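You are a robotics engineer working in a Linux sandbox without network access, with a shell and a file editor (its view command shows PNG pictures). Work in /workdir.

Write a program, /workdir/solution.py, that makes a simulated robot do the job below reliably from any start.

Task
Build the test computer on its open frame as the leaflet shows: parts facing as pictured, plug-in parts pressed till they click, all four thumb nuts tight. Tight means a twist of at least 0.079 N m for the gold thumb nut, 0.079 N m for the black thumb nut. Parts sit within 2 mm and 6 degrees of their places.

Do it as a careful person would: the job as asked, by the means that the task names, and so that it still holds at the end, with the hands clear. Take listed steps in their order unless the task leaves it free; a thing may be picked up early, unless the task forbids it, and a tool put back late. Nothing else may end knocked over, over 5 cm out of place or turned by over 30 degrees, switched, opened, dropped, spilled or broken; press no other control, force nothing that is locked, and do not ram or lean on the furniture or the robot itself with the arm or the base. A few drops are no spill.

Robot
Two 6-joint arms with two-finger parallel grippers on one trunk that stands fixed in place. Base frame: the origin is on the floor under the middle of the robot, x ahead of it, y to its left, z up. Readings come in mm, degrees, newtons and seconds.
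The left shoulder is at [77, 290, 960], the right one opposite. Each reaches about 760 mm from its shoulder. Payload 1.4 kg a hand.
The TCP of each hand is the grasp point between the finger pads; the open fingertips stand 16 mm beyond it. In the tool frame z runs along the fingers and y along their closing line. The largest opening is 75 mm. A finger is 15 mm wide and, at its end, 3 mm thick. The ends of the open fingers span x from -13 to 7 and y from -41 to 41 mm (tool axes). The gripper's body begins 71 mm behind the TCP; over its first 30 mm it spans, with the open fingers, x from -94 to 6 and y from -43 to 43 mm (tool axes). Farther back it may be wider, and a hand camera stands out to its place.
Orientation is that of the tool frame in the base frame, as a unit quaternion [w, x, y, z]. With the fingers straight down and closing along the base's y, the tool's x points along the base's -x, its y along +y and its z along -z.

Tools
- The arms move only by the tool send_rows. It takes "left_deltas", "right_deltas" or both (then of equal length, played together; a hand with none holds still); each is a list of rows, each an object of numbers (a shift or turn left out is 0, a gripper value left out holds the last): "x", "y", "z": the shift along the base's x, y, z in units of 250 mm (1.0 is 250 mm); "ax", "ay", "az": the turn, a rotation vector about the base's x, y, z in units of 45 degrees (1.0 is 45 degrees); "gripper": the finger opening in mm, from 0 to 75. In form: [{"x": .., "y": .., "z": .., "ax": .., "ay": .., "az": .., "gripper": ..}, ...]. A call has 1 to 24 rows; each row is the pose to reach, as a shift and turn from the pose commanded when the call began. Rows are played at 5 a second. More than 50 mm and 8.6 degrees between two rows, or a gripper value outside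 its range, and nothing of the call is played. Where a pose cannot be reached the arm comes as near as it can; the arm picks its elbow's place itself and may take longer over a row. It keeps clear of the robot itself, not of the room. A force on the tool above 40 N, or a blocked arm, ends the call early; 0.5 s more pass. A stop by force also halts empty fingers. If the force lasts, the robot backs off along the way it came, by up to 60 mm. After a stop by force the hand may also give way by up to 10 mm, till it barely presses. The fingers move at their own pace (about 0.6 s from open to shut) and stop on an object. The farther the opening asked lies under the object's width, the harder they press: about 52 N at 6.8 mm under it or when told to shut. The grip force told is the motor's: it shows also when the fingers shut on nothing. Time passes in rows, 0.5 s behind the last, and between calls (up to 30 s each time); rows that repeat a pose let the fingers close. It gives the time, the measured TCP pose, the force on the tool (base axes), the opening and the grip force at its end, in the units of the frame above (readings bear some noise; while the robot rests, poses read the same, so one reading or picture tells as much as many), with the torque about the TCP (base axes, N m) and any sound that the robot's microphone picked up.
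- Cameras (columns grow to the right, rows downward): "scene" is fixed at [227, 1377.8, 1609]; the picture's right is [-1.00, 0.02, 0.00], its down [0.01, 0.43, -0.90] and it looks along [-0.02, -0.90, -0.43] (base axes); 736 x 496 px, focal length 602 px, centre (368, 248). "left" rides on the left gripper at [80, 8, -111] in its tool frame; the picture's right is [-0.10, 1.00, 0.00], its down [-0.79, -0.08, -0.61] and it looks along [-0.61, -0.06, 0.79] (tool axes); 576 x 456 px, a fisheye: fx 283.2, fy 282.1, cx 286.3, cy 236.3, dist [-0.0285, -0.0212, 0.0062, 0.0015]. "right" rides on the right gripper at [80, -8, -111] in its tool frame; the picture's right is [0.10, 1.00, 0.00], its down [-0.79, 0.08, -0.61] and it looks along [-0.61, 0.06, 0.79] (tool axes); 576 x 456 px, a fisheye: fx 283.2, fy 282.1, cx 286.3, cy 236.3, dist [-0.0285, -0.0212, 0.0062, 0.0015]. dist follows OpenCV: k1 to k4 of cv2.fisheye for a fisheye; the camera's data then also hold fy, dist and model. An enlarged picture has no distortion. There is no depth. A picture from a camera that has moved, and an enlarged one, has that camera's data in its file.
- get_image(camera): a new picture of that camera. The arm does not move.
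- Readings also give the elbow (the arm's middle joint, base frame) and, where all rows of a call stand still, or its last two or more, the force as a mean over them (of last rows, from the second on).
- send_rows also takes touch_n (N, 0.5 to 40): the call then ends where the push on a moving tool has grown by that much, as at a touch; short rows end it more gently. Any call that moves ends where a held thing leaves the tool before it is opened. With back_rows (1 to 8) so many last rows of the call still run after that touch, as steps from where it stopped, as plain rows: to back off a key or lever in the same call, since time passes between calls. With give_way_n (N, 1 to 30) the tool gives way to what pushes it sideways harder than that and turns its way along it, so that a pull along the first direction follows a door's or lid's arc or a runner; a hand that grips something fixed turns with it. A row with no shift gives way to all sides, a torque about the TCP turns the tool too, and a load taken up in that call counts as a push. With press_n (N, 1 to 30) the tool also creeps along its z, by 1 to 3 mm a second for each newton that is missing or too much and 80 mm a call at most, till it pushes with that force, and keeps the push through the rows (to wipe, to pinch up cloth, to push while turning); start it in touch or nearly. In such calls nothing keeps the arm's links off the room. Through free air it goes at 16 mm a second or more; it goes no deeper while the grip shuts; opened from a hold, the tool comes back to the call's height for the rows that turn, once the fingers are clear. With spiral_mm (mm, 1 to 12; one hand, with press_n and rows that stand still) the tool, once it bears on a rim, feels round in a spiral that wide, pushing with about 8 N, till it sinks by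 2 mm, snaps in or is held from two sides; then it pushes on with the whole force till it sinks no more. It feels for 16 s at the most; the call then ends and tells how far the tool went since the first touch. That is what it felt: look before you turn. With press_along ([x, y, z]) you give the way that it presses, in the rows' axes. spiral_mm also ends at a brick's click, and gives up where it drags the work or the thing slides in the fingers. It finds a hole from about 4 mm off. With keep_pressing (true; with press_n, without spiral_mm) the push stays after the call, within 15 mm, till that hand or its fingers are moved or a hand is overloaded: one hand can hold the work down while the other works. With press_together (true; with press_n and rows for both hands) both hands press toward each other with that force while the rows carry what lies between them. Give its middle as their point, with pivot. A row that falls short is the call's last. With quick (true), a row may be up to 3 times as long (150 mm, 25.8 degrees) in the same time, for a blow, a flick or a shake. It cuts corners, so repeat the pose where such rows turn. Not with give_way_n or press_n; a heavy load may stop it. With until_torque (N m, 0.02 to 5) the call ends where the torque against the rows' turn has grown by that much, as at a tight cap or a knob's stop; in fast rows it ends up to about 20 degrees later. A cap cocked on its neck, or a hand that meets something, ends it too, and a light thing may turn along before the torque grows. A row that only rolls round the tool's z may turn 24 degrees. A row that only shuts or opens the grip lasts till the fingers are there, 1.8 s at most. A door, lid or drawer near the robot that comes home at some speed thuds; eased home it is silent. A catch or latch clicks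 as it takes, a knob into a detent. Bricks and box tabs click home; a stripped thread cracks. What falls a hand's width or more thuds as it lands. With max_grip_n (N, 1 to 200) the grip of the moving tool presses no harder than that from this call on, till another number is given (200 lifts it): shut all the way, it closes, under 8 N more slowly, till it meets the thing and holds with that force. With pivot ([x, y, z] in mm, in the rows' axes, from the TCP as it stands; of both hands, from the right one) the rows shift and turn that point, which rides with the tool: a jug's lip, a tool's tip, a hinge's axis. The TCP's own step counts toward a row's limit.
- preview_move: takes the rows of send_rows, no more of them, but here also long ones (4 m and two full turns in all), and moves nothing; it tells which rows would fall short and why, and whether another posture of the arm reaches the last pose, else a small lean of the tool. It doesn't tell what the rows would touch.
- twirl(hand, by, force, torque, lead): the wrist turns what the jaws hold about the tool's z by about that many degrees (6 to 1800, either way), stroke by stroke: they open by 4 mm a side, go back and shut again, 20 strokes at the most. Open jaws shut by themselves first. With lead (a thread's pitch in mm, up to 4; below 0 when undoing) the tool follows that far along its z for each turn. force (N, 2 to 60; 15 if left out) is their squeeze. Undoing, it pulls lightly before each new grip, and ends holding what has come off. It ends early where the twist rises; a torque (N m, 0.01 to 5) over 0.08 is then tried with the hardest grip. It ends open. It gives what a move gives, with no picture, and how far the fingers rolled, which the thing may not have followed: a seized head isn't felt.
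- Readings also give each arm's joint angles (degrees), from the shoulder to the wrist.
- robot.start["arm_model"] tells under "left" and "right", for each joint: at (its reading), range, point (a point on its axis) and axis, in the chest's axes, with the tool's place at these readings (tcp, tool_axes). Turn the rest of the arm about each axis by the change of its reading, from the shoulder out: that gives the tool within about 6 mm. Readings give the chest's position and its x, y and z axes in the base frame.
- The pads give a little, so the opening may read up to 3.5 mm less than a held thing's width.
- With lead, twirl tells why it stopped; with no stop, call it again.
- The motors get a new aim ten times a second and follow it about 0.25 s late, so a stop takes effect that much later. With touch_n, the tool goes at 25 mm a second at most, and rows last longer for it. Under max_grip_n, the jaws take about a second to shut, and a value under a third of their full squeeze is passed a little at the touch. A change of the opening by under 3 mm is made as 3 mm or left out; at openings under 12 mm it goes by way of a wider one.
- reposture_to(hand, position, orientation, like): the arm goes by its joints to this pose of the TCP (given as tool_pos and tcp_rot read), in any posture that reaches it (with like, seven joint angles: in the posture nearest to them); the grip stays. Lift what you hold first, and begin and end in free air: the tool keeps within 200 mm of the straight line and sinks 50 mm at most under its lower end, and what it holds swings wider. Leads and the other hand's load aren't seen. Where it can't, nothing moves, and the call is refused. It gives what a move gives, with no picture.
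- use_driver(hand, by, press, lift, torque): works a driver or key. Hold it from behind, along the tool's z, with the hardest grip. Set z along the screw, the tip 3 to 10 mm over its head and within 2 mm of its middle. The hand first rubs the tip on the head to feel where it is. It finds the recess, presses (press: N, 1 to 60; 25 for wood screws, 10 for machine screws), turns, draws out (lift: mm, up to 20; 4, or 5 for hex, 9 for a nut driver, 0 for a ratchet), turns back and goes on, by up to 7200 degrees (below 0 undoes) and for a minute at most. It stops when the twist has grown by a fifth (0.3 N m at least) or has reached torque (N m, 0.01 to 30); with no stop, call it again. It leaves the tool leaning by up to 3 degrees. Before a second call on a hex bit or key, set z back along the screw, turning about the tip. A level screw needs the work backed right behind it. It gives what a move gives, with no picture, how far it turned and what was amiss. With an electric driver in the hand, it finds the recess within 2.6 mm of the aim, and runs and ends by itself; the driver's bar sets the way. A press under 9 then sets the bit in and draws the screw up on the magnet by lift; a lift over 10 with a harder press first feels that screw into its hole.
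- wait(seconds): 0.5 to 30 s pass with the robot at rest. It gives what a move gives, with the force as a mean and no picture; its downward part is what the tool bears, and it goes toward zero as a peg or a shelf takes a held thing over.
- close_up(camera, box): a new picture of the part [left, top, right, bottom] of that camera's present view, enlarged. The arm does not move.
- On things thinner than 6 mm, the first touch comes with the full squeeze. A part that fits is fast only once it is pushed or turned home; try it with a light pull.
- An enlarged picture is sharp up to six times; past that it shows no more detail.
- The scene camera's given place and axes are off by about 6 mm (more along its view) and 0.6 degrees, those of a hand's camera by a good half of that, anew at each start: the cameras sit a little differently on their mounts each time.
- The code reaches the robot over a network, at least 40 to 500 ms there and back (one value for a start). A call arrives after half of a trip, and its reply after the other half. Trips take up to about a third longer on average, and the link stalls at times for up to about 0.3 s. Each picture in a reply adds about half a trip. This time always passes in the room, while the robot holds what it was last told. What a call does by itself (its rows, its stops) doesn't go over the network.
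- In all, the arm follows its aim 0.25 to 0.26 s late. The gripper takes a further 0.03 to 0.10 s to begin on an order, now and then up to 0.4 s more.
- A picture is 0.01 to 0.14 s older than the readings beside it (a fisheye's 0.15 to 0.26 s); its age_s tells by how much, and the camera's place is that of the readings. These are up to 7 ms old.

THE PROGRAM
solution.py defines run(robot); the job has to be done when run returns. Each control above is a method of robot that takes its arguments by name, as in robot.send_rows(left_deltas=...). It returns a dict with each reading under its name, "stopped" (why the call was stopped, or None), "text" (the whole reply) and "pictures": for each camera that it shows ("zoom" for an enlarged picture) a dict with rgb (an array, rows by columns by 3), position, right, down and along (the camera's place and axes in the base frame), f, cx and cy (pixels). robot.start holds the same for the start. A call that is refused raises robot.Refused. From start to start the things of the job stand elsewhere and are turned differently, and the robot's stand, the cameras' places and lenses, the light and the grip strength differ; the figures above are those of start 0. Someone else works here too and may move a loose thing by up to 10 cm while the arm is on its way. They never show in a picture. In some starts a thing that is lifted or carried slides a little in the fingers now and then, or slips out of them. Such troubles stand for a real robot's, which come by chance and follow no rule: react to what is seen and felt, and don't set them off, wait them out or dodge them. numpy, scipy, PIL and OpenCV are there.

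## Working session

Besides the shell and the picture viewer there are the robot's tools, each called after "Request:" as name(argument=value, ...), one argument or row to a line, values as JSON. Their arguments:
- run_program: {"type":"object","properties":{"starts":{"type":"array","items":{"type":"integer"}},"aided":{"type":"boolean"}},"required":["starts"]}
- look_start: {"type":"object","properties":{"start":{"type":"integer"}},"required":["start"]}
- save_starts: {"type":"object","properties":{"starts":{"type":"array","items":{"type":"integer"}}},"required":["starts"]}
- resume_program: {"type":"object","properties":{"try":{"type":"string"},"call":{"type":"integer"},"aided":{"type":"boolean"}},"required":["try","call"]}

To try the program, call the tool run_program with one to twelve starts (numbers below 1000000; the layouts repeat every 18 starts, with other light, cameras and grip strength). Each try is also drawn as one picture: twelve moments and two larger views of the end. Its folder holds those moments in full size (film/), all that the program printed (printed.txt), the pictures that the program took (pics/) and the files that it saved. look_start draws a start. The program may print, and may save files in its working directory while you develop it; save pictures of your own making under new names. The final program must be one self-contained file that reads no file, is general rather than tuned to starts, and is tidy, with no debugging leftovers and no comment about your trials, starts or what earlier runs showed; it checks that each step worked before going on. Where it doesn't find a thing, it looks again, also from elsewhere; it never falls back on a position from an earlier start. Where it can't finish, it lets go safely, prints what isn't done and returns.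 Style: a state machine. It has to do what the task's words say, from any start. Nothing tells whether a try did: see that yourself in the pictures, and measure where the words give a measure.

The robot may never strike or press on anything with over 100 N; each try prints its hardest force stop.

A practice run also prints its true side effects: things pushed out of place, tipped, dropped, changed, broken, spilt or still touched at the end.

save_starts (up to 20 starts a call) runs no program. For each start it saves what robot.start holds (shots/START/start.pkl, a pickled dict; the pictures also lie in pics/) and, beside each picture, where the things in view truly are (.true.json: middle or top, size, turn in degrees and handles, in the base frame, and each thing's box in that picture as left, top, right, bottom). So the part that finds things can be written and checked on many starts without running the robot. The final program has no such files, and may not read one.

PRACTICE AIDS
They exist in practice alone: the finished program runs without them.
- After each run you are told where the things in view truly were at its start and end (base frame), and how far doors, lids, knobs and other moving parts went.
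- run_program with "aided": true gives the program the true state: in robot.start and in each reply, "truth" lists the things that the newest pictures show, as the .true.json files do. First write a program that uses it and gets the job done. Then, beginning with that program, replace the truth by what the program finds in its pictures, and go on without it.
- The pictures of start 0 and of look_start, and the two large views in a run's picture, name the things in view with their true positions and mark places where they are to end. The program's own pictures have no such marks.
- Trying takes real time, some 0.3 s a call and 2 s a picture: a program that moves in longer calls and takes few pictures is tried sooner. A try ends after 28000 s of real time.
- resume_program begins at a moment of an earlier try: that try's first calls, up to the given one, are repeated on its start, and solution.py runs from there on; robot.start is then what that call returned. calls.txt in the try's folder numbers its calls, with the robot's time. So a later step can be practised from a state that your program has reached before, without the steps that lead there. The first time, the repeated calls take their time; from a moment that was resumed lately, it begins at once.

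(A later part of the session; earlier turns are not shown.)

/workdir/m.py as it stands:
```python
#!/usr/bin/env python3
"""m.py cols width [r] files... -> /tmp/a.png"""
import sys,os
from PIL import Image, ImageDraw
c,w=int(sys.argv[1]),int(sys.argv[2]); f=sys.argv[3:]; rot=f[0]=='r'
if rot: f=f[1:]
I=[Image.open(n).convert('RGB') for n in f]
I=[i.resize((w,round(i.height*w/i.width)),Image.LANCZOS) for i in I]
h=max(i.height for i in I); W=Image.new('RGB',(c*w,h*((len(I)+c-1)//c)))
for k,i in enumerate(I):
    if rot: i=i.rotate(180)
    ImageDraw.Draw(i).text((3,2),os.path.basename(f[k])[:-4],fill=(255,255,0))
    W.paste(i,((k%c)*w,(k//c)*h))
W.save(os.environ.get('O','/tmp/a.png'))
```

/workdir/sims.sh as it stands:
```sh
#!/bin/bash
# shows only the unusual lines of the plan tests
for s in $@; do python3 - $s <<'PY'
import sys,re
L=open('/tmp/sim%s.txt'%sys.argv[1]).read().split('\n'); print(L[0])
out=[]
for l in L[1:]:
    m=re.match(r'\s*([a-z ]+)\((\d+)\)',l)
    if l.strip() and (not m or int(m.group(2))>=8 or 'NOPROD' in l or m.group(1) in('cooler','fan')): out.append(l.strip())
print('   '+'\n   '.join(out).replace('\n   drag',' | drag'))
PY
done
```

```bash
cd /workdir/runs/045_start22 && ls | head -20 | tr '\n' ' '; cd /workdir; ./m.py 2 640 runs/045_start22/m128.jpg runs/045_start22/m130.jpg; grep -n -B12 -A14 "#217" runs/045_start33/printed.txt | cut -c1-140
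```

```text
calls.txt ck0000.pkl ck0000.txt ck0072.pkl ck0072.txt ck0076.pkl ck0076.txt ck0080.pkl ck0080.txt ck0089.pkl ck0089.txt ck0096.pkl ck0096.txt ck0108.pkl ck0108.txt ck0115.pkl ck0115.txt ck0132.pkl ck0132.txt ck0140.pkl 98-close_on miss [-1.09 -0.03 -0.72]
99-gripped 8.0 8.5
100-drawn [-65.   0.   0.] [-65.88  11.97  -4.1 ] (66.84884322375969, 2.3745698628021406) [14.8  1.1  2.2] 8.4
101-050 meas frame         ok  q0.79 s0.80 c0.78 n650 su2.6 tw[-4.9 11.  -1.1  0.1  0.3  8.8] @[522.7  41.9 738.9]
102-== checkpoint 207 arrange heat sink t=338 real=378
103-pull (71.7897899486193, 5.725342616419528) left [-62.79  16.82   0.  ] [-81.38 -56.05  30.19]
104-== checkpoint 207 draw heat sink t=338 real=378
105-051 meas frame         ok  q0.82 s0.82 c0.82 n480 su0.7 tw[-0.4  0.5  0.   0.   0.   0.1] @[523.5  40.9 740. ]
106-052 meas frame         ok  q0.78 s0.78 c0.78 n254 su1.5 tw[-0.7 -1.3 -0.4 -0.  -0.  -0.1] @[523.   39.5 739.5]
107-close_on miss [3.04 3.5  1.14]
108-close_on miss [-1.68 -0.66 -0.96]
109-gripped 8.0 8.5
110:   #217 send_rows [] stopped in row 9 (left hand): the arm was blocked; the commanded pose is now the measured one []
111-Trouble in 'draw': the left arm was stopped: stopped in row 9 (left hand): the arm was blocked; the commanded pose is now the measured o
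112-== checkpoint 218 recover heat sink t=364 real=402
113-== checkpoint 221 arrange heat sink t=370 real=406
114-pull (71.03052873962191, 5.762986726418082) right [-62.79  16.82   0.  ] [-78.  -58.   29.1]
115-== checkpoint 221 draw heat sink t=370 real=406
116-053 meas frame         BAD q0.15 s0.07 c0.30 n662 su2.6 tw[-1.4  6.7  1.2  0.7  0.1  0.9] @[521.7  46.6 741.1]
117-Trouble in 'draw': the frame is not where it was
118-== checkpoint 225 recover heat sink t=381 real=416
119-!!!! GIVING UP mainboard
120-== checkpoint 228 search heat sink t=388 real=421
121-054 meas black nut     ok  q0.59 s0.71 c0.48 n259 su2.1 tw[ 5.8 -4.5  2.3 -0.4 -0.4 -0.3] @[ 569.1 -117.5  742.3]
122-055 iden frame         ok  q0.81 s0.80 c0.83 n490 su5.7 tw[-13.8  -9.1   1.    0.6   0.9  50.9] @[469.1  54.5 741. ]
123-056 iden button        BAD q0.60 s0.84 c0.43 n120 su4.8 tw[  8.1  -2.2  -0.8   0.1  -0.1 -28.6] @[ 601.9 -163.9  743.2]
124-== checkpoint 235 arrange heat sink t=400 real=441
```

View /tmp/a.png

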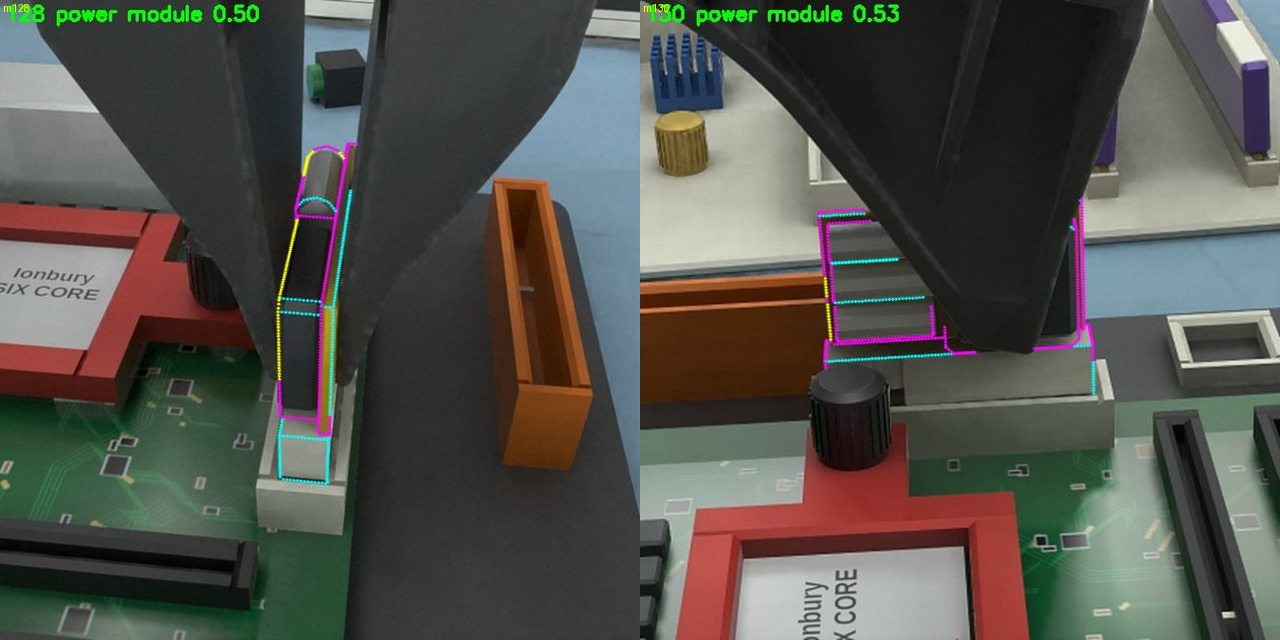

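```bash
cd /workdir && awk '/checkpoint .* pick memory/{f=1} /checkpoint .* search/{if(f&&g)exit} /deliver fan/{g=1} f' runs/045_start22/printed.txt | cut -c1-112 | grep -v "meas frame .* ok\|^close_on\|^choose\|^witness" | sed 's/ s0\...* n/ n/' | grep -v "^press [0-9]\.\|^bear 6\|^press 14"
```

```text
== checkpoint 381 pick memory t=758 real=1216
143 meas memory        ok  q0.63 n340 su1.2 tw[-0.2  1.9  0.4  0.4  0.1  0.4] @[ 376.6 -206.8  744.3
144 meas memory        ok  q0.54 n334 su1.5 tw[ 0.1  1.  -0.2 -0.   0.2  0.1] @[ 376.7 -207.4  743.7
gripped 6.0 7.0
== checkpoint 390 deliver memory t=780 real=1234
146 meas memory*       ok  q0.58 n227 su1.6 tw[-0.4  0.3 -7.9  1.5 -0.3  0.3] @[389.7  78.2 781.3]
148 meas memory        ok  q0.67 n576 su2.1 tw[ 0.3 -1.9  0.1  2.  -0.1  0.4] @[390.   76.9 781.5]
150 meas memory        ok  q0.54 n230 su2.3 tw[-0.2  0.3 -0.3 -0.6  0.2 -0.1] @[390.7  77.5 771.5]
152 meas memory        ok  q0.65 n575 su1.3 tw[ 0.4 -0.3 -0.   0.9 -0.1  0.2] @[391.1  77.3 771.7]
hover [1.46 0.44] 7.91 8.95 [ 0.19 -0.38  0.7  -0.3   0.27  0.07]
hover [0.06 0.76] 9.53 9.99 [-0.1   0.46 -0.65  0.57 -0.17 -0.12]
lower [1.4  1.06] [5.26 6.37] [-2.7 -2.1  0.6] 
bear 4.0 [0.91 1.53] [5.33 6.66] [1.2 2.3 4.6] 
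stir [0.27 1.42] [4.63 5.98] [1.  0.9 3.7] 
154 meas memory        ok  q0.53 n234 su1.8 tw[-0.   0.1 -0.4 -0.6 -0.  -0.1] @[390.7  79.  769.4]
156 meas memory        ok  q0.62 n525 su0.8 tw[ 0.2 -0.3  0.1  0.6  0.1  0.1] @[390.8  78.8 769.7]
in touch [1.27 1.81] [5.27 6.88]
158 meas memory        ok  q0.53 n233 su1.9 tw[-0.1  0.2 -0.4 -0.6  0.  -0.1] @[390.3  76.9 770.1]
160 meas memory        ok  q0.62 n525 su0.9 tw[ 0.3 -0.1  0.1  0.6 -0.   0.1] @[390.6  76.9 770.4]
hover [ 1.16 -0.33] 6.98 7.1 [ 0.08 -0.17  0.03  0.17  0.04  0.07]
hover [ 0.38 -0.84] 6.78 6.79 [ 0.09  0.03 -0.5   0.45  0.02 -0.13]
lower [-0.95 -1.4 ] [4.38 4.72] [0.6 0.1 2.5] 
bear 4.0 [-2.2  -1.55] [4.23 4.48] [0.4 0.2 1.4] 
stir [-2.13 -0.68] [1.98 2.63] [-0.3 -1.3  0.5] 
162 meas memory        ok  q0.52 n226 su1.7 tw[-0.  -0.  -0.4 -0.6  0.  -0.1] @[388.9  77.3 766.1]
164 meas memory        ok  q0.61 n413 su1.0 tw[ 0.2 -0.1 -0.1  0.8  0.1  0.2] @[389.1  77.4 766.2]
in touch [-1.    0.17] [2.7  2.77]
lower [-0.48  0.01] [2.53 3.3 ] [1.7 1.2 2.2] 
bear 12 [-2.24  0.13] [-0.54  0.42] [ 0.5  0.5 10.4] 
bear 18 [-2.87 -0.41] [-2.22 -1.23] [ 2.5  1.9 17.8] 
bear 23 [-5.   -0.59] [-3.68 -3.03] [ 0.2  0.1 21.4] 
bear 27 [-5.58 -2.16] [-5.02 -4.86] [-1.   0.1 22.1] 
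== checkpoint 421 check memory t=845 real=1345
166 meas memory        ok  q0.61 n386 su1.0 tw[-0.2 -0.1 -0.5 -0.7  0.3  0.2] @[388.9  77.4 764.8]
168 meas memory        ok  q0.62 n474 su3.2 tw[ 0.1 -1.3  0.6  0.5 -0.   0.1] @[389.   76.4 765.4]
inspect [-0.75 -0.91] 1.93 2.31
== checkpoint 424 press memory t=846 real=1348
170 meas memory        ok  q0.67 n522 su1.7 tw[ 0.2 -0.3 -0.6  0.1 -0.1 -0.2] @[389.   76.7 765. ]
press 21.0 [-0.14 -0.8   0.04] [-0.9 -0.2 19.2] 
press 27.0 [-0.12  0.18 -0.93] [-0.4  0.4 25.6] 
   #435 send_rows ['heard: snap'] None []
press 31.0 [-2.27 -0.01 -3.47] [ 1.3 -0.5 28.8] heard: snap
== checkpoint 437 check memory t=874 real=1381
172 meas memory        ok  q0.70 n496 su3.2 tw[ 1.2 -0.4 -2.1  0.4  0.6  0.2] @[390.   77.6 761.4]
inspect [ 0.91 -0.12] -1.81 -0.93
== checkpoint 439 pick memory t=875 real=1383
173 meas memory        ok  q0.72 n378 su0.7 tw[-0.6  0.5 -0.4  0.   0.1  0.4] @[ 333.1 -208.2  743.6
174 meas memory        ok  q0.55 n299 su1.1 tw[ 0.4  0.4  0.3 -0.1 -0.2  0.1] @[ 334.  -208.   744.2
gripped 6.0 7.0
== checkpoint 449 deliver memory t=897 real=1402
176 meas memory        ok  q0.57 n196 su0.6 tw[-0.1 -0.6 -0.1 -0.3 -0.3 -0. ] @[369.2  79.3 785.8]
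178 meas memory        ok  q0.63 n580 su2.1 tw[ 0.1 -2.7  1.3  0.8  0.1  0.4] @[369.3  76.8 787. ]
180 meas memory        ok  q0.50 n200 su1.4 tw[-0.   0.5 -0.  -0.4  0.1 -0.1] @[371.6  76.9 770.1]
182 meas memory        ok  q0.63 n531 su1.0 tw[ 0.3  0.1  0.   0.6 -0.1  0.1] @[371.9  77.1 770.3]
hover [ 1.97 -1.05] 6.84 7.15 [ 0.06 -0.33  0.2  -0.12 -0.21 -0.11]
hover [0.21 1.18] 9.28 10.05 [-0.07  0.37 -0.48  0.53 -0.01  0.01]
lower [-1.36 -0.69] [4.01 4.34] [-1.  -0.9 -1.1] 
bear 4.0 [-2.41 -1.51] [1.77 2.6 ] [-0.7  0.3  0.9] 
stir [-1.23 -0.85] [1.57 1.85] [1.1 0.6 4. ] 
lower [-0.81 -0.55] [1.72 1.9 ] [-0.7  0.   1.4] 
bear 12 [-2.68 -1.72] [-0.5  -0.27] [ 0.3  0.4 10.8] 
bear 18 [-3.66 -1.93] [-2.22 -1.8 ] [ 1.1  0.8 16.4] 
bear 23 [-4.44 -2.55] [-4.11 -3.13] [ 0.1  0.4 20.7] 
   #466 send_rows ['heard: snap'] None []
bear 27 [-5.45 -4.06] [-7.96 -5.65] [ 2.5  4.3 25.1] heard: snap
== checkpoint 469 check memory t=939 real=1495
184 meas memory        ok  q0.62 n350 su0.5 tw[ 0.  -0.1 -0.  -0.5 -0.  -0.1] @[370.1  78.3 763.6]
186 meas memory        ok  q0.57 n416 su2.9 tw[-0.  -1.2  0.6  0.4  0.1  0.1] @[370.1  77.3 764.2]
inspect [-0.18 -0.86] 0.62 0.95
== checkpoint 472 pick cooler t=941 real=1503
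187 meas cooler        ok  q0.64 n471 su1.7 tw[-1.4  0.2 -2.3  0.  -0.1  0.2] @[ 494.7 -399.   805.2
188 meas cooler        ok  q0.51 n382 su2.7 tw[ 0.6 -1.4  1.3 -0.1 -0.3 -0.1] @[ 495.6 -400.3  807.3
gripped 36.7 37.0
== checkpoint 482 hand_over cooler t=966 real=1528
189 meas cooler        ok  q0.75 n312 su0.5 tw[-0.3 -0.1  0.3  0.2 -0.3  0.3] @[435.8 -71.1 948.9]
190 meas cooler        ok  q0.82 n293 su1.7 tw[-0.6 -1.8 -3.8 -0.5  0.6 -1. ] @[434.1 -72.9 945.6]
191 meas cooler        ok  q0.73 n253 su1.5 tw[-0.9 -0.2 -0.4  0.   0.  -0.1] @[434. -73. 946.]
gripped 35.6 35.8
== checkpoint 495 deliver cooler t=997 real=1567
193 meas cooler        ok  q0.65 n262 su0.4 tw[-0.1 -0.1  0.4 -0.2  0.1 -0.1] @[450.1  62.4 792.7]
195 meas cooler*       ok  q0.63 n254 su1.7 tw[ 1.1  0.2 -0.6  0.2 -1.3 -0.1] @[451.9  63.2 778.3]
hover [3.39 0.69] 7.89 8.94 [ 0.08  0.14 -0.14  0.28  0.03  0.15]
hover [ 1.37 -0.53] 9.61 9.92 [0.02 0.14 0.1  0.07 0.05 0.2 ]
hover [ 0.55 -0.67] 8.41 8.59 [ 0.04  0.04 -0.07  0.17  0.19 -0.09]
lower [ 1.46 -0.36] [3.46 3.71] [-0.3  0.2 -2.6] 
bear 4.0 [ 1.36 -0.03] [1.55 1.75] [ 0.4 -0.3  1.1] 
lower [ 1.6 -0.9] [1.64 1.92] [-0.5  1.  -0.5] 
bear 12 [1.01 3.37] [-1.17 -0.61] [-0.6  0.4  8.6] 
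bear 18 [-1.27  3.61] [-3.14 -2.47] [ 0.6  0.2 13.6] 
bear 23 [-1.45  4.07] [-3.59 -2.97] [ 0.7  0.5 18.2] 
bear 27 [-1.69  3.92] [-3.62 -3.  ] [ 1.2 -0.2 17. ] 
== checkpoint 512 check cooler t=1032 real=1628
197 meas cooler        ok  q0.57 n268 su1.5 tw[ 0.2  0.5 -0.1 -0.1  0.1 -0.7] @[448.6  63.  771.4]
inspect [0.3  0.39] 1.52 1.61
== checkpoint 514 press cooler t=1034 real=1631
199 meas cooler        ok  q0.65 n535 su1.3 tw[-0.3 -0.   0.1  0.1  0.2 -0.1] @[448.2  62.9 771.5]
press 21.0 [-4.8   1.69 -0.53] [ 0.  -0.6 18.3] 
   #523 send_rows ['heard: snap'] None []
press 27.0 [-5.92  2.04 -3.69] [ 0.7  0.1 24.7] heard: snap
== checkpoint 525 check cooler t=1056 real=1666
201 meas cooler        ok  q0.65 n534 su1.0 tw[-0.1 -0.   0.4  0.2  0.2 -0.6] @[448.2  62.6 770.3]
inspect [-0.43 -0.21] 0.15 0.36
== checkpoint 527 coax fan t=1057 real=1669
coax fan drag right -46.19 54.0 [13.61 27.94  0.  ] [ 333.8  -406.49  752.33]
== checkpoint 527 drag fan t=1057 real=1672
202 meas fan           ok  q0.73 n504 su1.1 tw[ 0.8 -1.1  1.3 -0.3 -0.3  0. ] @[ 321.  -435.6  753.6
dragged [13.61 27.94  0.  ] [13.06 34.34  0.16] [-1.  -0.4  5.8]
203 meas fan           ok  q0.74 n491 su1.4 tw[-0.9  2.6  1.9 -0.1 -0.4 -3.6] @[ 332.9 -403.9  754.2
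== checkpoint 538 coax fan t=1082 real=1696
coax fan tip_up right 6.84 0.0 None [ 333.8  -358.49  744.  ]
== checkpoint 538 tip_up fan t=1082 real=1697
204 meas fan           ok  q0.71 n617 su0.9 tw[ 0.2 -0.1  0.5  0.4  0.1 -0.3] @[ 333.  -403.9  753.7
against [ 0.35  1.92 -0.08] [ 0.6 -5.9  0.2]
tipped [-0.41 -2.95 -0.37] [0.7 1.  4.9]
205 meas fan           ok  q0.83 n376 su0.7 tw[ 0.3 -1.4 -1.   0.2 -0.2  0.1] @[ 334.1 -351.4  783. 
== checkpoint 549 pick fan t=1105 real=1726
206 meas fan           ok  q0.82 n461 su0.5 tw[-0.2  0.3 -0.4  0.1 -0.  -0. ] @[ 333.9 -350.9  782.8
207 meas fan           ok  q0.77 n494 su0.9 tw[ 0.  -0.5  0.  -0.1 -0.1  0. ] @[ 333.9 -351.4  783. 
gripped 24.2 25.0
== checkpoint 558 put_down fan t=1126 real=1752
208 meas fan           ok  q0.66 n454 su0.5 tw[ 0.1  0.   0.   0.1 -0.5 -0.1] @[ 421.2 -420.1  804.5
== checkpoint 565 pick fan t=1147 real=1777
209 meas fan           ok  q0.87 n373 su1.1 tw[-0.2 -1.1 -1.4 -0.2  0.2 -0.2] @[ 419.4 -420.   778.6
210 meas fan           ok  q0.87 n381 su1.2 tw[ 0.  -0.2 -0.8 -0.2 -0.   0. ] @[ 419.8 -419.6  778.5
gripped 24.4 25.0
== checkpoint 576 deliver fan t=1169 real=1797
   #577 send_rows ['heard: thud'] stopped in row 10 (right hand): the held thing left the tool; the commanded po
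Trouble in 'deliver': the right arm was stopped: stopped in row 10 (right hand): the held thing left the tool; t
== checkpoint 578 recover fan t=1173 real=1802
```

```bash
cd /workdir && awk '/checkpoint .* pick drive/{f=1} /checkpoint 856/{exit} f' runs/045_start22/printed.txt | cut -c1-112 | grep -v "meas frame .* ok\|^close_on\|^choose\|^witness" | sed 's/ s0\...* n/ n/'; grep "iden fan\|meas fan" runs/045_start22/printed.txt | cut -c1-120 | tail -8
```

```text
== checkpoint 764 pick drive t=1491 real=2149
243 meas drive         ok  q0.71 n330 su0.9 tw[-1.2 -0.7 -0.7 -0.   0.2  0. ] @[ 480.6 -272.3  743.5
244 meas drive         ok  q0.59 n323 su0.8 tw[ 0.3 -0.3 -0.2  0.  -0.1 -0.1] @[ 482.2 -272.1  744. 
gripped 6.2 7.0
== checkpoint 773 deliver drive t=1510 real=2161
246 meas drive         ok  q0.62 n219 su0.3 tw[ 0.2 -0.  -0.  -0.2 -0.2 -0.1] @[462.5 -47.3 790.3]
248 meas drive         ok  q0.77 n342 su0.9 tw[-0.2 -0.2  1.4 -0.1 -0.2  0. ] @[462.3 -47.6 791.7]
250 meas drive         ok  q0.61 n223 su1.6 tw[-0.5  0.  -0.3  0.  -0.3  0.1] @[462.8 -46.5 777.8]
252 meas drive         ok  q0.72 n341 su0.4 tw[ 0.1 -0.1  0.4 -0.1  0.2  0. ] @[462.7 -46.7 778.2]
hover [0.72 0.73] 26.35 27.07 [-0.11  0.48 -0.32  0.3  -0.2   0.05]
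hover [ 0.2  -0.21] 21.55 21.67 [ 0.05 -0.01 -0.52  0.65  0.01  0.  ]
lower [-0.45 -0.65] [19.66 19.7 ] [ 0.6 -0.3 -0.1] 
bear 4.0 [-0.96 -0.37] [17.03 17.36] [-0.1 -0.8  0. ] 
lower [ 0.54 -0.26] [2.79 2.91] [-0.4 -0.2  2.3] 
bear 6 [-0.8  -0.19] [2.22 2.36] [ 0.9 -1.   5.1] 
bear 12 [-3.13 -0.44] [0.   0.73] [ 1.   0.8 12.2] 
   #787 send_rows ['heard: snap'] None []
bear 18 [-4.79 -1.17] [-3.41 -2.1 ] [ 0.6  1.1 14.7] heard: snap
== checkpoint 790 check drive t=1544 real=2210
254 meas drive         ok  q0.65 n244 su0.8 tw[-0.   0.2  0.5  0.1  0.2 -0.3] @[461.6 -47.  752. ]
256 meas drive         ok  q0.78 n127 su0.5 tw[ 0.3 -0.  -0.   0.  -0.2 -0. ] @[462. -47. 752.]
inspect [0.1  0.44] 0.39 0.5
== checkpoint 793 search drive t=1545 real=2214
257 iden fan           BAD q0.36 n261 su4.5 tw[-2.9  3.3 -1.2 31.2 13.  11.3] @[ 456.3 -465.2  778.8
== checkpoint 797 search drive t=1553 real=2224
258 iden fan           BAD q0.33 n220 su4.3 tw[  8.8   6.7  -5.8 -10.6  29.  -11.5] @[ 684.5 -149.5 
259 iden fan           BAD q0.26 n516 su2.4 tw[ -2.6  -6.    3.2   5.1  -3.7 -11.8] @[ 441.8 -464.6 
== checkpoint 801 search drive t=1560 real=2236
260 meas button        ok  q0.61 n176 su0.9 tw[ 3.3  2.2 -2.8  0.1 -0.1  0.1] @[616.   -5.3 745. ]
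261 iden fan           BAD q0.39 n180 su2.7 tw[ -4.4   3.    0.4 -13.9  -9.8  -9. ] @[456.7   6.4 83
== checkpoint 806 pick card t=1567 real=2250
262 meas card          ok  q0.76 n524 su2.2 tw[-0.6 -0.4 -1.   0.8  0.   0.1] @[ 501.  -336.8  743. 
263 meas card          ok  q0.70 n216 su0.9 tw[-0.  -0.  -0.1  0.1 -0.1 -0.1] @[ 501.9 -336.9  743.9
gripped 16.4 16.7
== checkpoint 815 deliver card t=1590 real=2271
265 meas card          ok  q0.36 n129 su1.4 tw[-0.1  0.2 -1.3 -0.3  0.5  0. ] @[459.6 159.7 792.1]
266 meas frame         BAD q0.33 n131 su0.6 tw[ 0.8  0.3  0.2  0.  -0.1  0.1] @[432.9  55.7 740.5]
267 meas card*         ok  q0.46 n539 su6.4 tw[-11.3   1.9 -31.6  -0.2   6.7   0.6] @[443.9 161.4 76
269 meas card          ok  q0.69 n198 su2.6 tw[-2.1 -0.3 -2.9  0.2  0.4 -0.5] @[448.1 149.3 773.1]
271 meas card          ok  q0.52 n589 su0.8 tw[ 0.4 -0.4 -0.2 -0.2  0.3  0. ] @[448.5 149.  773. ]
hover [-4.19 -1.82] 8.74 10.62 [ 0.09  0.49 -0.44 -0.19  0.56 -0.24]
hover [0.08 2.67] 14.56 14.99 [-0.12  0.23 -0.06  0.38 -0.06  0.08]
hover [-0.29 -0.08] 12.23 12.28 [-0.03 -0.12  0.29 -0.28 -0.02  0.12]
lower [ 0.59 -0.75] [7.87 8.04] [-0.5 -0.3 -1. ] 
bear 4.0 [-2.65  0.63] [0.51 1.49] [0.9 1.3 1.3] 
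stir [-2.15 -0.2 ] [0.08 1.3 ] [0.6 0.2 1.6] 
lower [ 0.81 -1.43] [1.85 1.97] [ 0.3  0.8 -0.7] 
bear 6 [-1.66 -0.94] [-1.22 -0.39] [-0.3  0.4  4.2] 
bear 12 [-7.59 -1.6 ] [-8.04 -5.14] [-0.1  0.5  9.3] 
bear 18 [-8.53  0.63] [-8.82 -5.7 ] [1.5 0.7 9.7] 
bear 23 [-8.43  0.55] [-8.91 -5.79] [-0.1 -0.1  9.9] 
bear 27 [-8.81  0.55] [-9.15 -5.8 ] [ 0.5  0.3 10.4] 
== checkpoint 837 check card t=1649 real=2372
273 meas card*         ok  q0.50 n578 su1.8 tw[-0.3  3.7 -2.  -6.6 -2.  -0.3] @[453.7 149.9 765.4]
275 meas card          ok  q0.55 n595 su1.7 tw[-0.8  0.1  0.4 -0.   0.5  0.1] @[452.5 150.2 765.8]
inspect [ 0.01 -0.77] 0.76 3.79
== checkpoint 840 press card t=1650 real=2378
277 meas card          ok  q0.57 n697 su1.8 tw[ 0.1 -0.2 -0.5 -0.1  0.1  0.2] @[452.8 149.9 765.3]
press 6.0 [ 0.2  -1.43  2.28] [1.  1.2 4.7] 
press 14.0 [-1.   -2.41  0.34] [ 0.   0.8 13.6] 
press 21.0 [-1.61 -2.72 -0.93] [ 0.   0.8 20. ] 
press 27.0 [-3.04 -2.06 -2.89] [-0.8  1.8 25.1] 
press 31.0 [-6.22 -1.29 -7.91] [-0.6  0.5 27.6] 
press 33.52 [-6.4  -0.99 -9.16] [ 2.5  0.  32.2] 
== checkpoint 854 check card t=1682 real=2418
279 meas card*         ok  q0.56 n698 su1.8 tw[ 0.2  2.9 -4.  -6.4  0.7 -0.1] @[452.3 149.6 763.4]
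inspect [-0.26 -1.48] -0.47 0.36
238 iden fan           BAD q0.30 s0.23 c0.39 n240 su1.9 tw[  2.4  -2.1   1.    6.7 -10.5  -7.7] @[ 460.8 -465.7  781. ]
239 iden fan           BAD q0.28 s0.21 c0.38 n291 su3.2 tw[  7.5   0.4  -5.9 -18.2 -10.4 -10.4] @[ 669.9 -160.4  774.1]
240 iden fan           BAD q0.23 s0.15 c0.33 n338 su3.8 tw[ -0.2 -11.3  -1.2  12.5 -19.6 -11. ] @[ 448.9 -466.7  778.8]
242 iden fan           BAD q0.30 s0.34 c0.27 n286 su3.3 tw[ -6.5  -1.7   1.1 -20.4  -7.1 -12. ] @[ 696.7 -149.6  781.1]
257 iden fan           BAD q0.36 s0.34 c0.37 n261 su4.5 tw[-2.9  3.3 -1.2 31.2 13.  11.3] @[ 456.3 -465.2  778.8]
258 iden fan           BAD q0.33 s0.32 c0.33 n220 su4.3 tw[  8.8   6.7  -5.8 -10.6  29.  -11.5] @[ 684.5 -149.5  774.2]
259 iden fan           BAD q0.26 s0.17 c0.40 n516 su2.4 tw[ -2.6  -6.    3.2   5.1  -3.7 -11.8] @[ 441.8 -464.6  783.2]
261 iden fan           BAD q0.39 s0.36 c0.42 n180 su2.7 tw[ -4.4   3.    0.4 -13.9  -9.8  -9. ] @[456.7   6.4 830.8]
```

```bash
cd /workdir && sed -n '/^def fan_model/,/^def /p;/^def card_model/,/^def /p' src/d_models.py; cd runs/045_start22; ../../m.py 4 400 m204.jpg m206.jpg m208.jpg m209.jpg m257.jpg m259.jpg m279.jpg m275.jpg
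```

```text
def card_model():
    return Shape([box((-72, 70.2), (-0.8, 0.8), (9.3, 68), (128, 60, 62)), box((-42.5, 42.5), (-0.8, 0.8), (0, 9.3), CONTACTS),
                  box((-66, 43.5), (0.8, 15.9), (16.2, 66), BLACK), box((70.2, 71.2), (-1.8, 17), (9.6, 77.4), SILVER),
                  box((57, 70.2), (0.8, 12.1), (24, 52.6), (42, 74, 125))])


CRADLE_AT = (-34.0, 0.0, 28.0)


def cooler_model():
def fan_model():
    """Origin: the fan's middle. The grille with the bright hub faces -x."""
    solids = [box((-12.5, 12.5), (-40, 40), (-40, 40), (46, 48, 48))]
    for side, hub in ((-1, SILVER), (1, (46, 48, 48))):
        face = pose((12.5 * side, 0, 0), ry(90 * side))
        solids += [rod(0, 0, 75, (0, 0.02), None, face, sharp=False), rod(0, 0, 27.6, (0, 0.5), hub, face, sharp=side < 0)]
        solids += [rod(i * 35.4, j * 35.4, 6, (0, 0.05), SILVER, face, sides=10) for i in (1, -1) for j in (1, -1)]
    return Shape(solids)


def board_tray_model():
```

View /tmp/a.png

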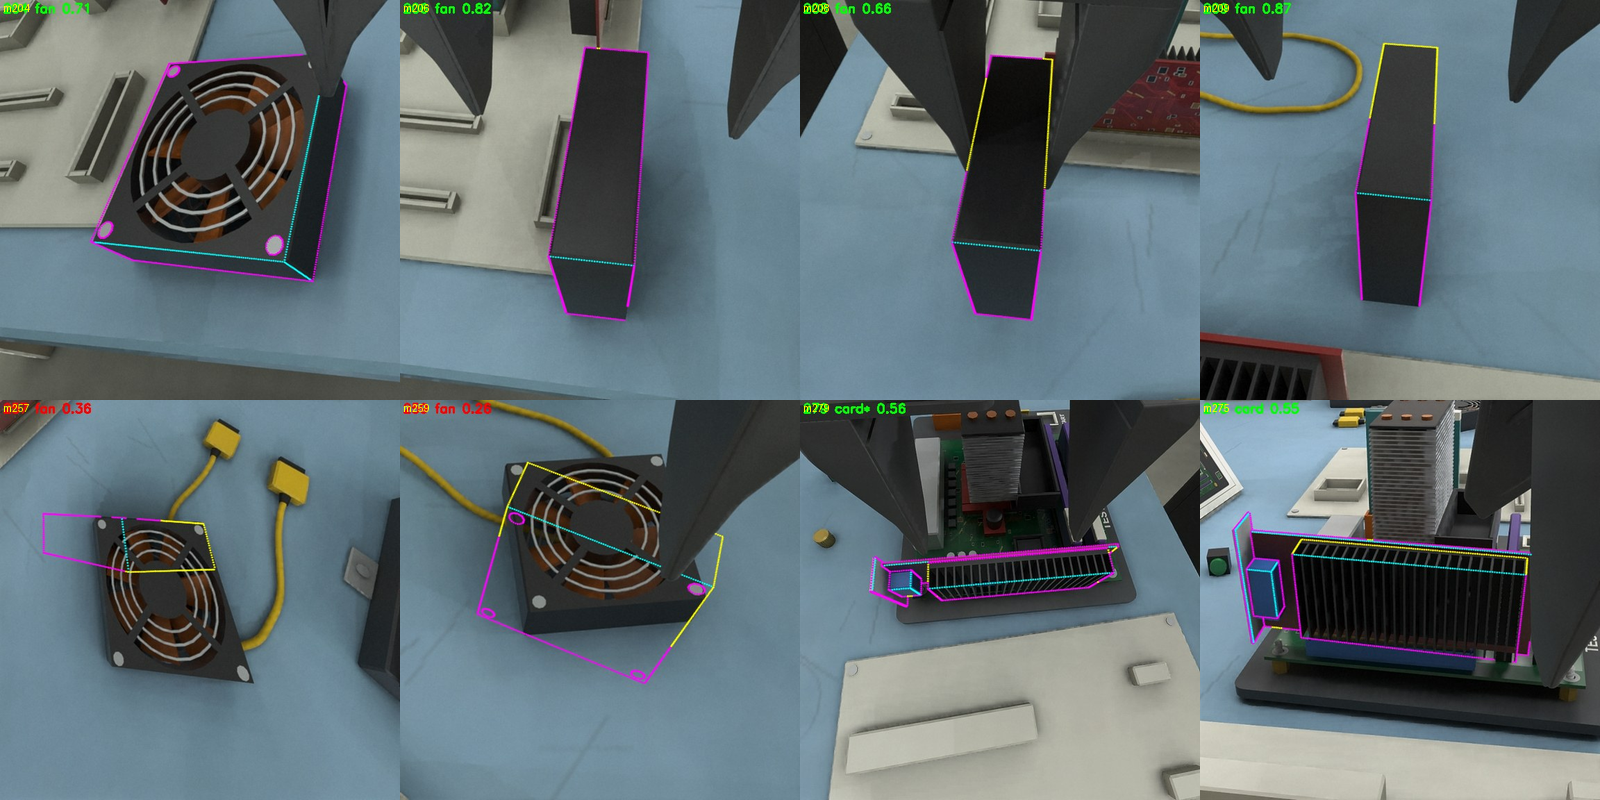

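```bash
cd /workdir && grep -n "BENCH_X\s*[,=]\|^BENCH\|^RACK_AT\|^HOLDERS" -A1 src/d_models.py | head -12; sed -n '216,219p' runs/045_start33/calls.txt | cut -c1-200; head -c 900 runs/045_start33/ck0218.txt; echo; cat /tmp/simlog.txt; pgrep -f sim.py; ./sims.sh 0 1 2 3 5 6 7 8 | sed 's/ wit[0-9.\/]*//g; s/ gap[0-9]//g' | cut -c1-330
```

```text
183:HOLDERS = {"near memory": (-115.2, 30, 8.3, 140, 12), "far memory": (-72.3, 30, 8.3, 140, 12),
184-           "power": (-93.2, -87.2, 57.3, 15, 13.2), "drive": (32, -33, 77, 14.3, 24.4),
--
197:BENCH_X, BENCH_Y, RACK_AT = (-240.0, 560.0), (-780.0, 175.0), (-51.9, -535.0, 0.0)
198-
--
204:                  box(BENCH_X, (-1600, BENCH_Y[1]), (-30, 0), MAT, sharp=False),
205:                  box(BENCH_X, (-1600, BENCH_Y[0]), (0, 7), None, sharp=False),
206:                  box(BENCH_X, (-1600, BENCH_Y[0] - 100), (0, 90), None, sharp=False)])
207-
216 360.0 s send_rows
217 363.1 s send_rows
218 364.1 s reposture_to
219 365.4 s send_rows
t: 364.1
left_tool_pos: [370.9, 20.2, 767.6]
left_tcp_rot: [0.079, 0.249, 0.965, -0.02]
left_ft_force: [-0.1, 1.3, 0.7]
left_moment: [-0.23, 0.06, -0.11]
left_gripper_width: 8.4
left_gripper_force: 52.3
left_joint angles: [41.5, 45.6, 0.0, 90.1, 35.3, 92.2, 12.4]
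left_elbow: [216.0, 161.9, 1145.1]
right_tool_pos: [348.8, -432.4, 1004.3]
right_tcp_rot: [0.077, 0.088, 0.993, -0.004]
right_ft_force: [-0.5, 0.2, -0.5]
right_moment: [0.0, 0.02, 0.02]
right_gripper_width: 29.2
right_gripper_force: 0.1
right_joint angles: [-24.0, 11.8, 0.0, 85.0, 74.7, 87.6, -13.7]
right_elbow: [128.0, -330.2, 1217.9]
chest position: [0.1, 0.1, 959.9]
chest axes: [[1.0, 0.0, 0.0], [0.0, 1.0, 0.0], [0.0, 0.0, 1.0]]
stops so far: 1
  (missing black nut )
L0 79s frame@[436. 144.]
   button(12): pick w16 r30/101 down@459,-160 l90 r30/114 draw65
   gold nut(8): pick w14 r30/115 SEAT r30/90 stroke240 tilt0
   !!! coax contact frame: the contact frame cannot be got hold of
   heat sink(10): pick w20 l30/44 SEAT l30/112 32N prod l0/93=52N
   black nut(10): pick w14 l30/44 SEAT l30/105 stroke240 tilt0
   cooler(43): pick w37 r62/72 over r76/143 -> w36 l-59/89 down@645,34 l40 l57/94 | drag cooler [18. 22.] o0 l45/89 | drag cooler [-15. -15.] o0 l45/91 | drag cooler [ 0. 30.] o0 l45/89 | drag cooler [ 0. 30.] o0 l45/92 | drag cooler [ 0. 30.] o0 l45/95 | drag cooler [-15.   0.] o0 l-30/61 | drag cooler [ 0. 30.] o0 l30/56 | dra
   !!! coax cooler: the cooler cannot be got hold of tip@-131,-654 h90 flip-90 r20/85
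   fan(21): pick w25 r45/151 over r48/123 -> w25 l-37/102 SEAT l-15/69 NOWIT prod l0/76=46N
   button(35): pick w16 r30/114 down@440,-299 l90 r30/102
   button(20): pick w16 r-30/93 down@440,-310 l21 r39/127
   card(19): pick w17 r60/137 over r36/104 -> w17 l-32/92 SEAT l0/86 47N prod l10/95=40N
L1 41s frame@[441. 152.]
   heat sink(8): pick w20 l45/69 down@470,-200 l0 l45/59
   button(8): pick w16 r15/70 down@419,-350 l90 r15/114 draw65 draw65 draw20
   gold nut(17): pick w14 r0/94 down@380,10 l0 r0/81
   heat sink(19): pick w20 l45/59 SEAT l45/105 29N prod l0/101=41N | drag cooler [25. -1.] o0 r45/69
   cooler(29): pick w37 r41/35 over r76/135 -> w36 l72/74 SEAT l-15/91 26N prod l10/78=37N
   fan(15): pick w25 l30/36 SEAT l30/98 prod l0/74=46N
   button(21): pick w16 r-15/68 down@390,-350 l21 r54/140
   card(19): pick w17 r60/137 over r36/104 -> w17 l-32/92 SEAT l0/81 45N prod l0/92=36N
L2 35s frame@[532. -17.]
   button(8): pick w16 r60/124 down@560,-500 l0 r-30/60 draw65 draw19 draw19
   !!! coax processor: the processor cannot be got hold of
   contact frame(25): pick w18 r45/51 SEAT r45/90
   heat sink(20): pick w20 r30/108 SEAT r30/33 16N NOPROD
   black nut(16): pick w14 l30/117 SEAT l30/51 stroke120 tilt40 | drag black nut [-60.   2.] o0 l55/52
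   black nut(20): pick w14 l45/55 SEAT l45/61 stroke150 tilt30
   cooler(38): pick w37 r13/68 over r56/96 -> w36 l52/121 over l-50/75 -> w36 r51/114 SEAT r30/59 16N prod l30/42=16N
   fan(11): pick w25 r30/54 SEAT r30/58 prod l30/63=16N
   card(44): pick w17 r60/126 SEAT r60/31 13N NOWIT NOPROD
L3 53s frame@[491. 152.]
   black nut(10): pick w14 r45/66 down@600,-130 l0 r45/53 draw65 draw65 draw20
   gold nut(8): pick w14 r30/55 SEAT r30/75 stroke240 tilt0
   !!! coax contact frame: the contact frame cannot be got hold of
   heat sink(40): pick w20 r30/104 down@520,-200 l0 r30/100
   heat sink(23): pick w20 l45/33 SEAT l45/134 14N prod l0/84=35N
   black nut(21): pick w14 r45/53 SEAT r45/50 stroke230 tilt10
   power module(10): pick w8 r30/121 SEAT r30/42 17N prod l0/56=31N
   memory(10): pick w7 l30/58 SEAT l30/106 26N prod l0/84=47N
   cooler(22): pick w37 r17/68 over r80/142 -> w36 l66/108 SEAT l0/66 29N prod l10/57=32N | drag fan [   3. -117.] o54 r0/101 | drag fan [ 40. -15.] o54 r0/104 tip@-167,-654 h90 flip-90 r20/80
   fan(21): pick w25 r60/159 over r48/111 -> w25 l-31/92 SEAT l0/67 prod l10/72=36N | drag button [-43.  -5.] o0 l45/52
   button(21): pick w16 l45/58 down@450,420 l21 l-24/73
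   card(20): pick w17 r60/124 over r36/104 -> w17 l-32/92 SEAT l0/58 37N prod l10/72=33N
L5 60s frame@[503.  98.]
   gold nut(17): pick w14 l15/73 down@430,-20 l21 l15/89
   processor(8): pick w40 l15/89 SEAT l15/62
   heat sink(24): pick w20 r45/144 SEAT r45/39 13N prod l0/63=37N
   black nut(17): pick w14 r45/121 SEAT r45/67 stroke170 tilt20
   memory(8): pick w7 r30/97 SEAT r30/57 16N prod l0/65=37N
   memory(10): pick w7 r30/93 SEAT r30/53 19N prod l0/72=40N | drag cooler [ 27. -18.] o0 r-45/58 | drag cooler [ 10. -40.] o0 r55/55 | drag cooler [ -5. -70.] o0 r55/63 | drag cooler [-20. -30.] o0 r55/56 | drag cooler [-60. -15.] o0 r55/55 | drag cooler [-80.  -5.] o0 r45/66 | drag cooler [-30.  25.] o0 r15/58
   cooler(25): pick w37 r16/43 over r80/142 -> w36 l56/78 SEAT l-15/71 20N prod l20/63=24N
   fan(22): pick w25 r45/60 over r67/116 -> w25 l-46/109 SEAT l-15/83 prod l10/57=33N
   button(22): pick w16 r45/111 down@440,-360 l21 r-24/103
   card(20): pick w17 r60/126 over r36/104 -> w17 l-32/92 SEAT l0/54 35N prod l10/68=32N
L6 82s frame@[437.  52.]
   button(8): pick w16 r-15/121 down@430,-239 l90 r-15/98 draw50 draw20
   gold nut(8): pick w14 l30/60 SEAT l30/134 stroke240 tilt0
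   gold nut(27): pick w14 l45/24 SEAT l45/82 stroke240 tilt0
   heat sink(9): pick w20 l30/56 SEAT l30/121 19N prod l0/79=43N
   black nut(8): pick w14 r15/83 SEAT r15/60 stroke230 tilt10 | drag cooler [ 9. 35.] o0 r-15/61 | drag cooler [-20.  25.] o0 r30/62 | drag cooler [-30.   5.] o0 r15/57 | drag cooler [-15.   0.] o0 r15/64 | drag cooler [ 0. 15.] o0 r15/57 | drag cooler [ 15. -15.] o0 r15/62 | drag cooler [-15.   0.] o0 r15/64 | drag cooler [ 0. 
   !!! coax cooler: the cooler cannot be got hold of | drag fan [-79.  12.] o54 r0/59 tip@-59,-654 h90 flip-90 r20/59 [choose 9s]
   fan(21): pick w25 r60/158 [choose 10s] over r48/108 -> w25 l-31/92 SEAT l0/64 prod l10/74=36N
   button(33): pick w16 r0/104 down@367,-422 l90 r0/115
   button(19): pick w16 r-30/127 down@360,-430 l21 r39/128
   card(16): pick w17 r45/138 SEAT r45/56 14N prod l10/83=36N
L7 220s frame@[629. 186.]
   black nut(10): pick w14 r45/67 down@730,-300 l0 r45/39
   gold nut(21): pick w14 l0/92 down@430,90 l0 l0/89 | drag black nut [-19.   2.] o0 l0/83 | drag black nut [-15.  15.] o0 l0/91 | drag black nut [-15.  15.] o0 l0/96 | drag black nut [-15.  15.] o0 l0/101 | drag black nut [  0. -30.] o0 l0/106 | drag black nut [ 0. 30.] o0 l0/106 | drag black nut [  0. -30.] o0 l0/106 | drag bl
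   !!! coax black nut: the black nut cannot be got hold of
   !!! coax mainboard: the mainboard cannot be got hold of
   gold nut(28): pick w14 r30/93 down@430,90 l21 r21/72
   gold nut(11): pick w14 l36/121 SEAT l15/42 stroke140 tilt20
   !!! coax processor: the processor cannot be got hold of
   !!! coax contact frame: the contact frame cannot be got hold of
   heat sink(25): pick w20 r30/99 down@450,100 l0 r30/72
   heat sink(9): pick w20 l30/114 SEAT l30/77 16N NOWIT prod l20/52=20N
   black nut(13): pick w14 l30/121 SEAT l30/40 stroke110 tilt40
   black nut(43): pick w14 r45/39 down@430,80 l21 r25/75
   black nut(20): pick w14 l24/105 SEAT l45/62 stroke90 tilt40
   power module(21): pick w8 l45/31 SEAT l45/79 12N NOPROD
   memory(8): pick w7 l15/50 SEAT l15/56 25N prod l20/68=22N | drag cooler [ 2. 60.] o0 l-30/60 | drag cooler [-75.  35.] o0 l30/66 | drag cooler [-40.  30.] o0 l15/75 | drag cooler [-30.  15.] o0 l15/92
   cooler(52): pick w37 l3/55 over l69/157 -> w36 r-47/93 over r35/72 -> w3 l51/111 SEAT l45/94 10N NOWIT NOPROD | drag fan [-29.   4.] o54 r0/73 tip@-119,-654 h90 flip-90 r20/64 [choose 9s]
   fan(60): pick w25 r30/117 down@470,120 l0 r30/69 [choose 9s]
   fan(45): pick w25 l-60/89 [choose 9s] SEAT l-60/33 NOWIT prod l30/54=17N
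   button(27): pick w16 r-15/72 down@440,70 l21 r54/113
   button(10): pick w16 l9/81 SEAT l30/61 17N prod l30/59=17N [choose 13s]
   drive(32): pick w7 l60/51 [choose 11s] SEAT l60/78 10N NOWIT NOPROD
   card(44): pick w17 r15/55 over r58/122 -> w50 l43/79 over l51/89 -> w17 r40/80 over r-32/88 -> w17 l53/122 SEAT l15/52 18N NOWIT NOPROD
L8 38s frame@[487.  12.]
   button(9): pick w16 r-45/97 down@590,-460 l0 r45/61 draw65 draw65 | drag gold nut [-73.   3.] o0 l55/44
   gold nut(19): pick w14 l45/63 SEAT l45/68 stroke240 tilt0
   processor(10): pick w40 l15/96 SEAT l15/46
   heat sink(9): pick w20 r30/128 SEAT r30/57 18N prod l0/50=34N
   black nut(22): pick w14 r15/66 down@430,-140 l21 r-6/85 | drag black nut [-60.  29.] o0 l55/44
   black nut(19): pick w14 l45/53 SEAT l45/74 stroke160 tilt20
   cooler(28): pick w37 r13/79 over r-57/95 -> w36 l76/148 SEAT l-15/68 17N prod l20/45=23N
   fan(11): pick w25 r30/54 SEAT r30/60 prod l20/61=24N
   button(9): pick w16 r-15/49 SEAT r-15/103 23N prod r0/95=30N
   card(10): pick w17 r30/90 SEAT r30/46 15N prod l10/58=30N
```

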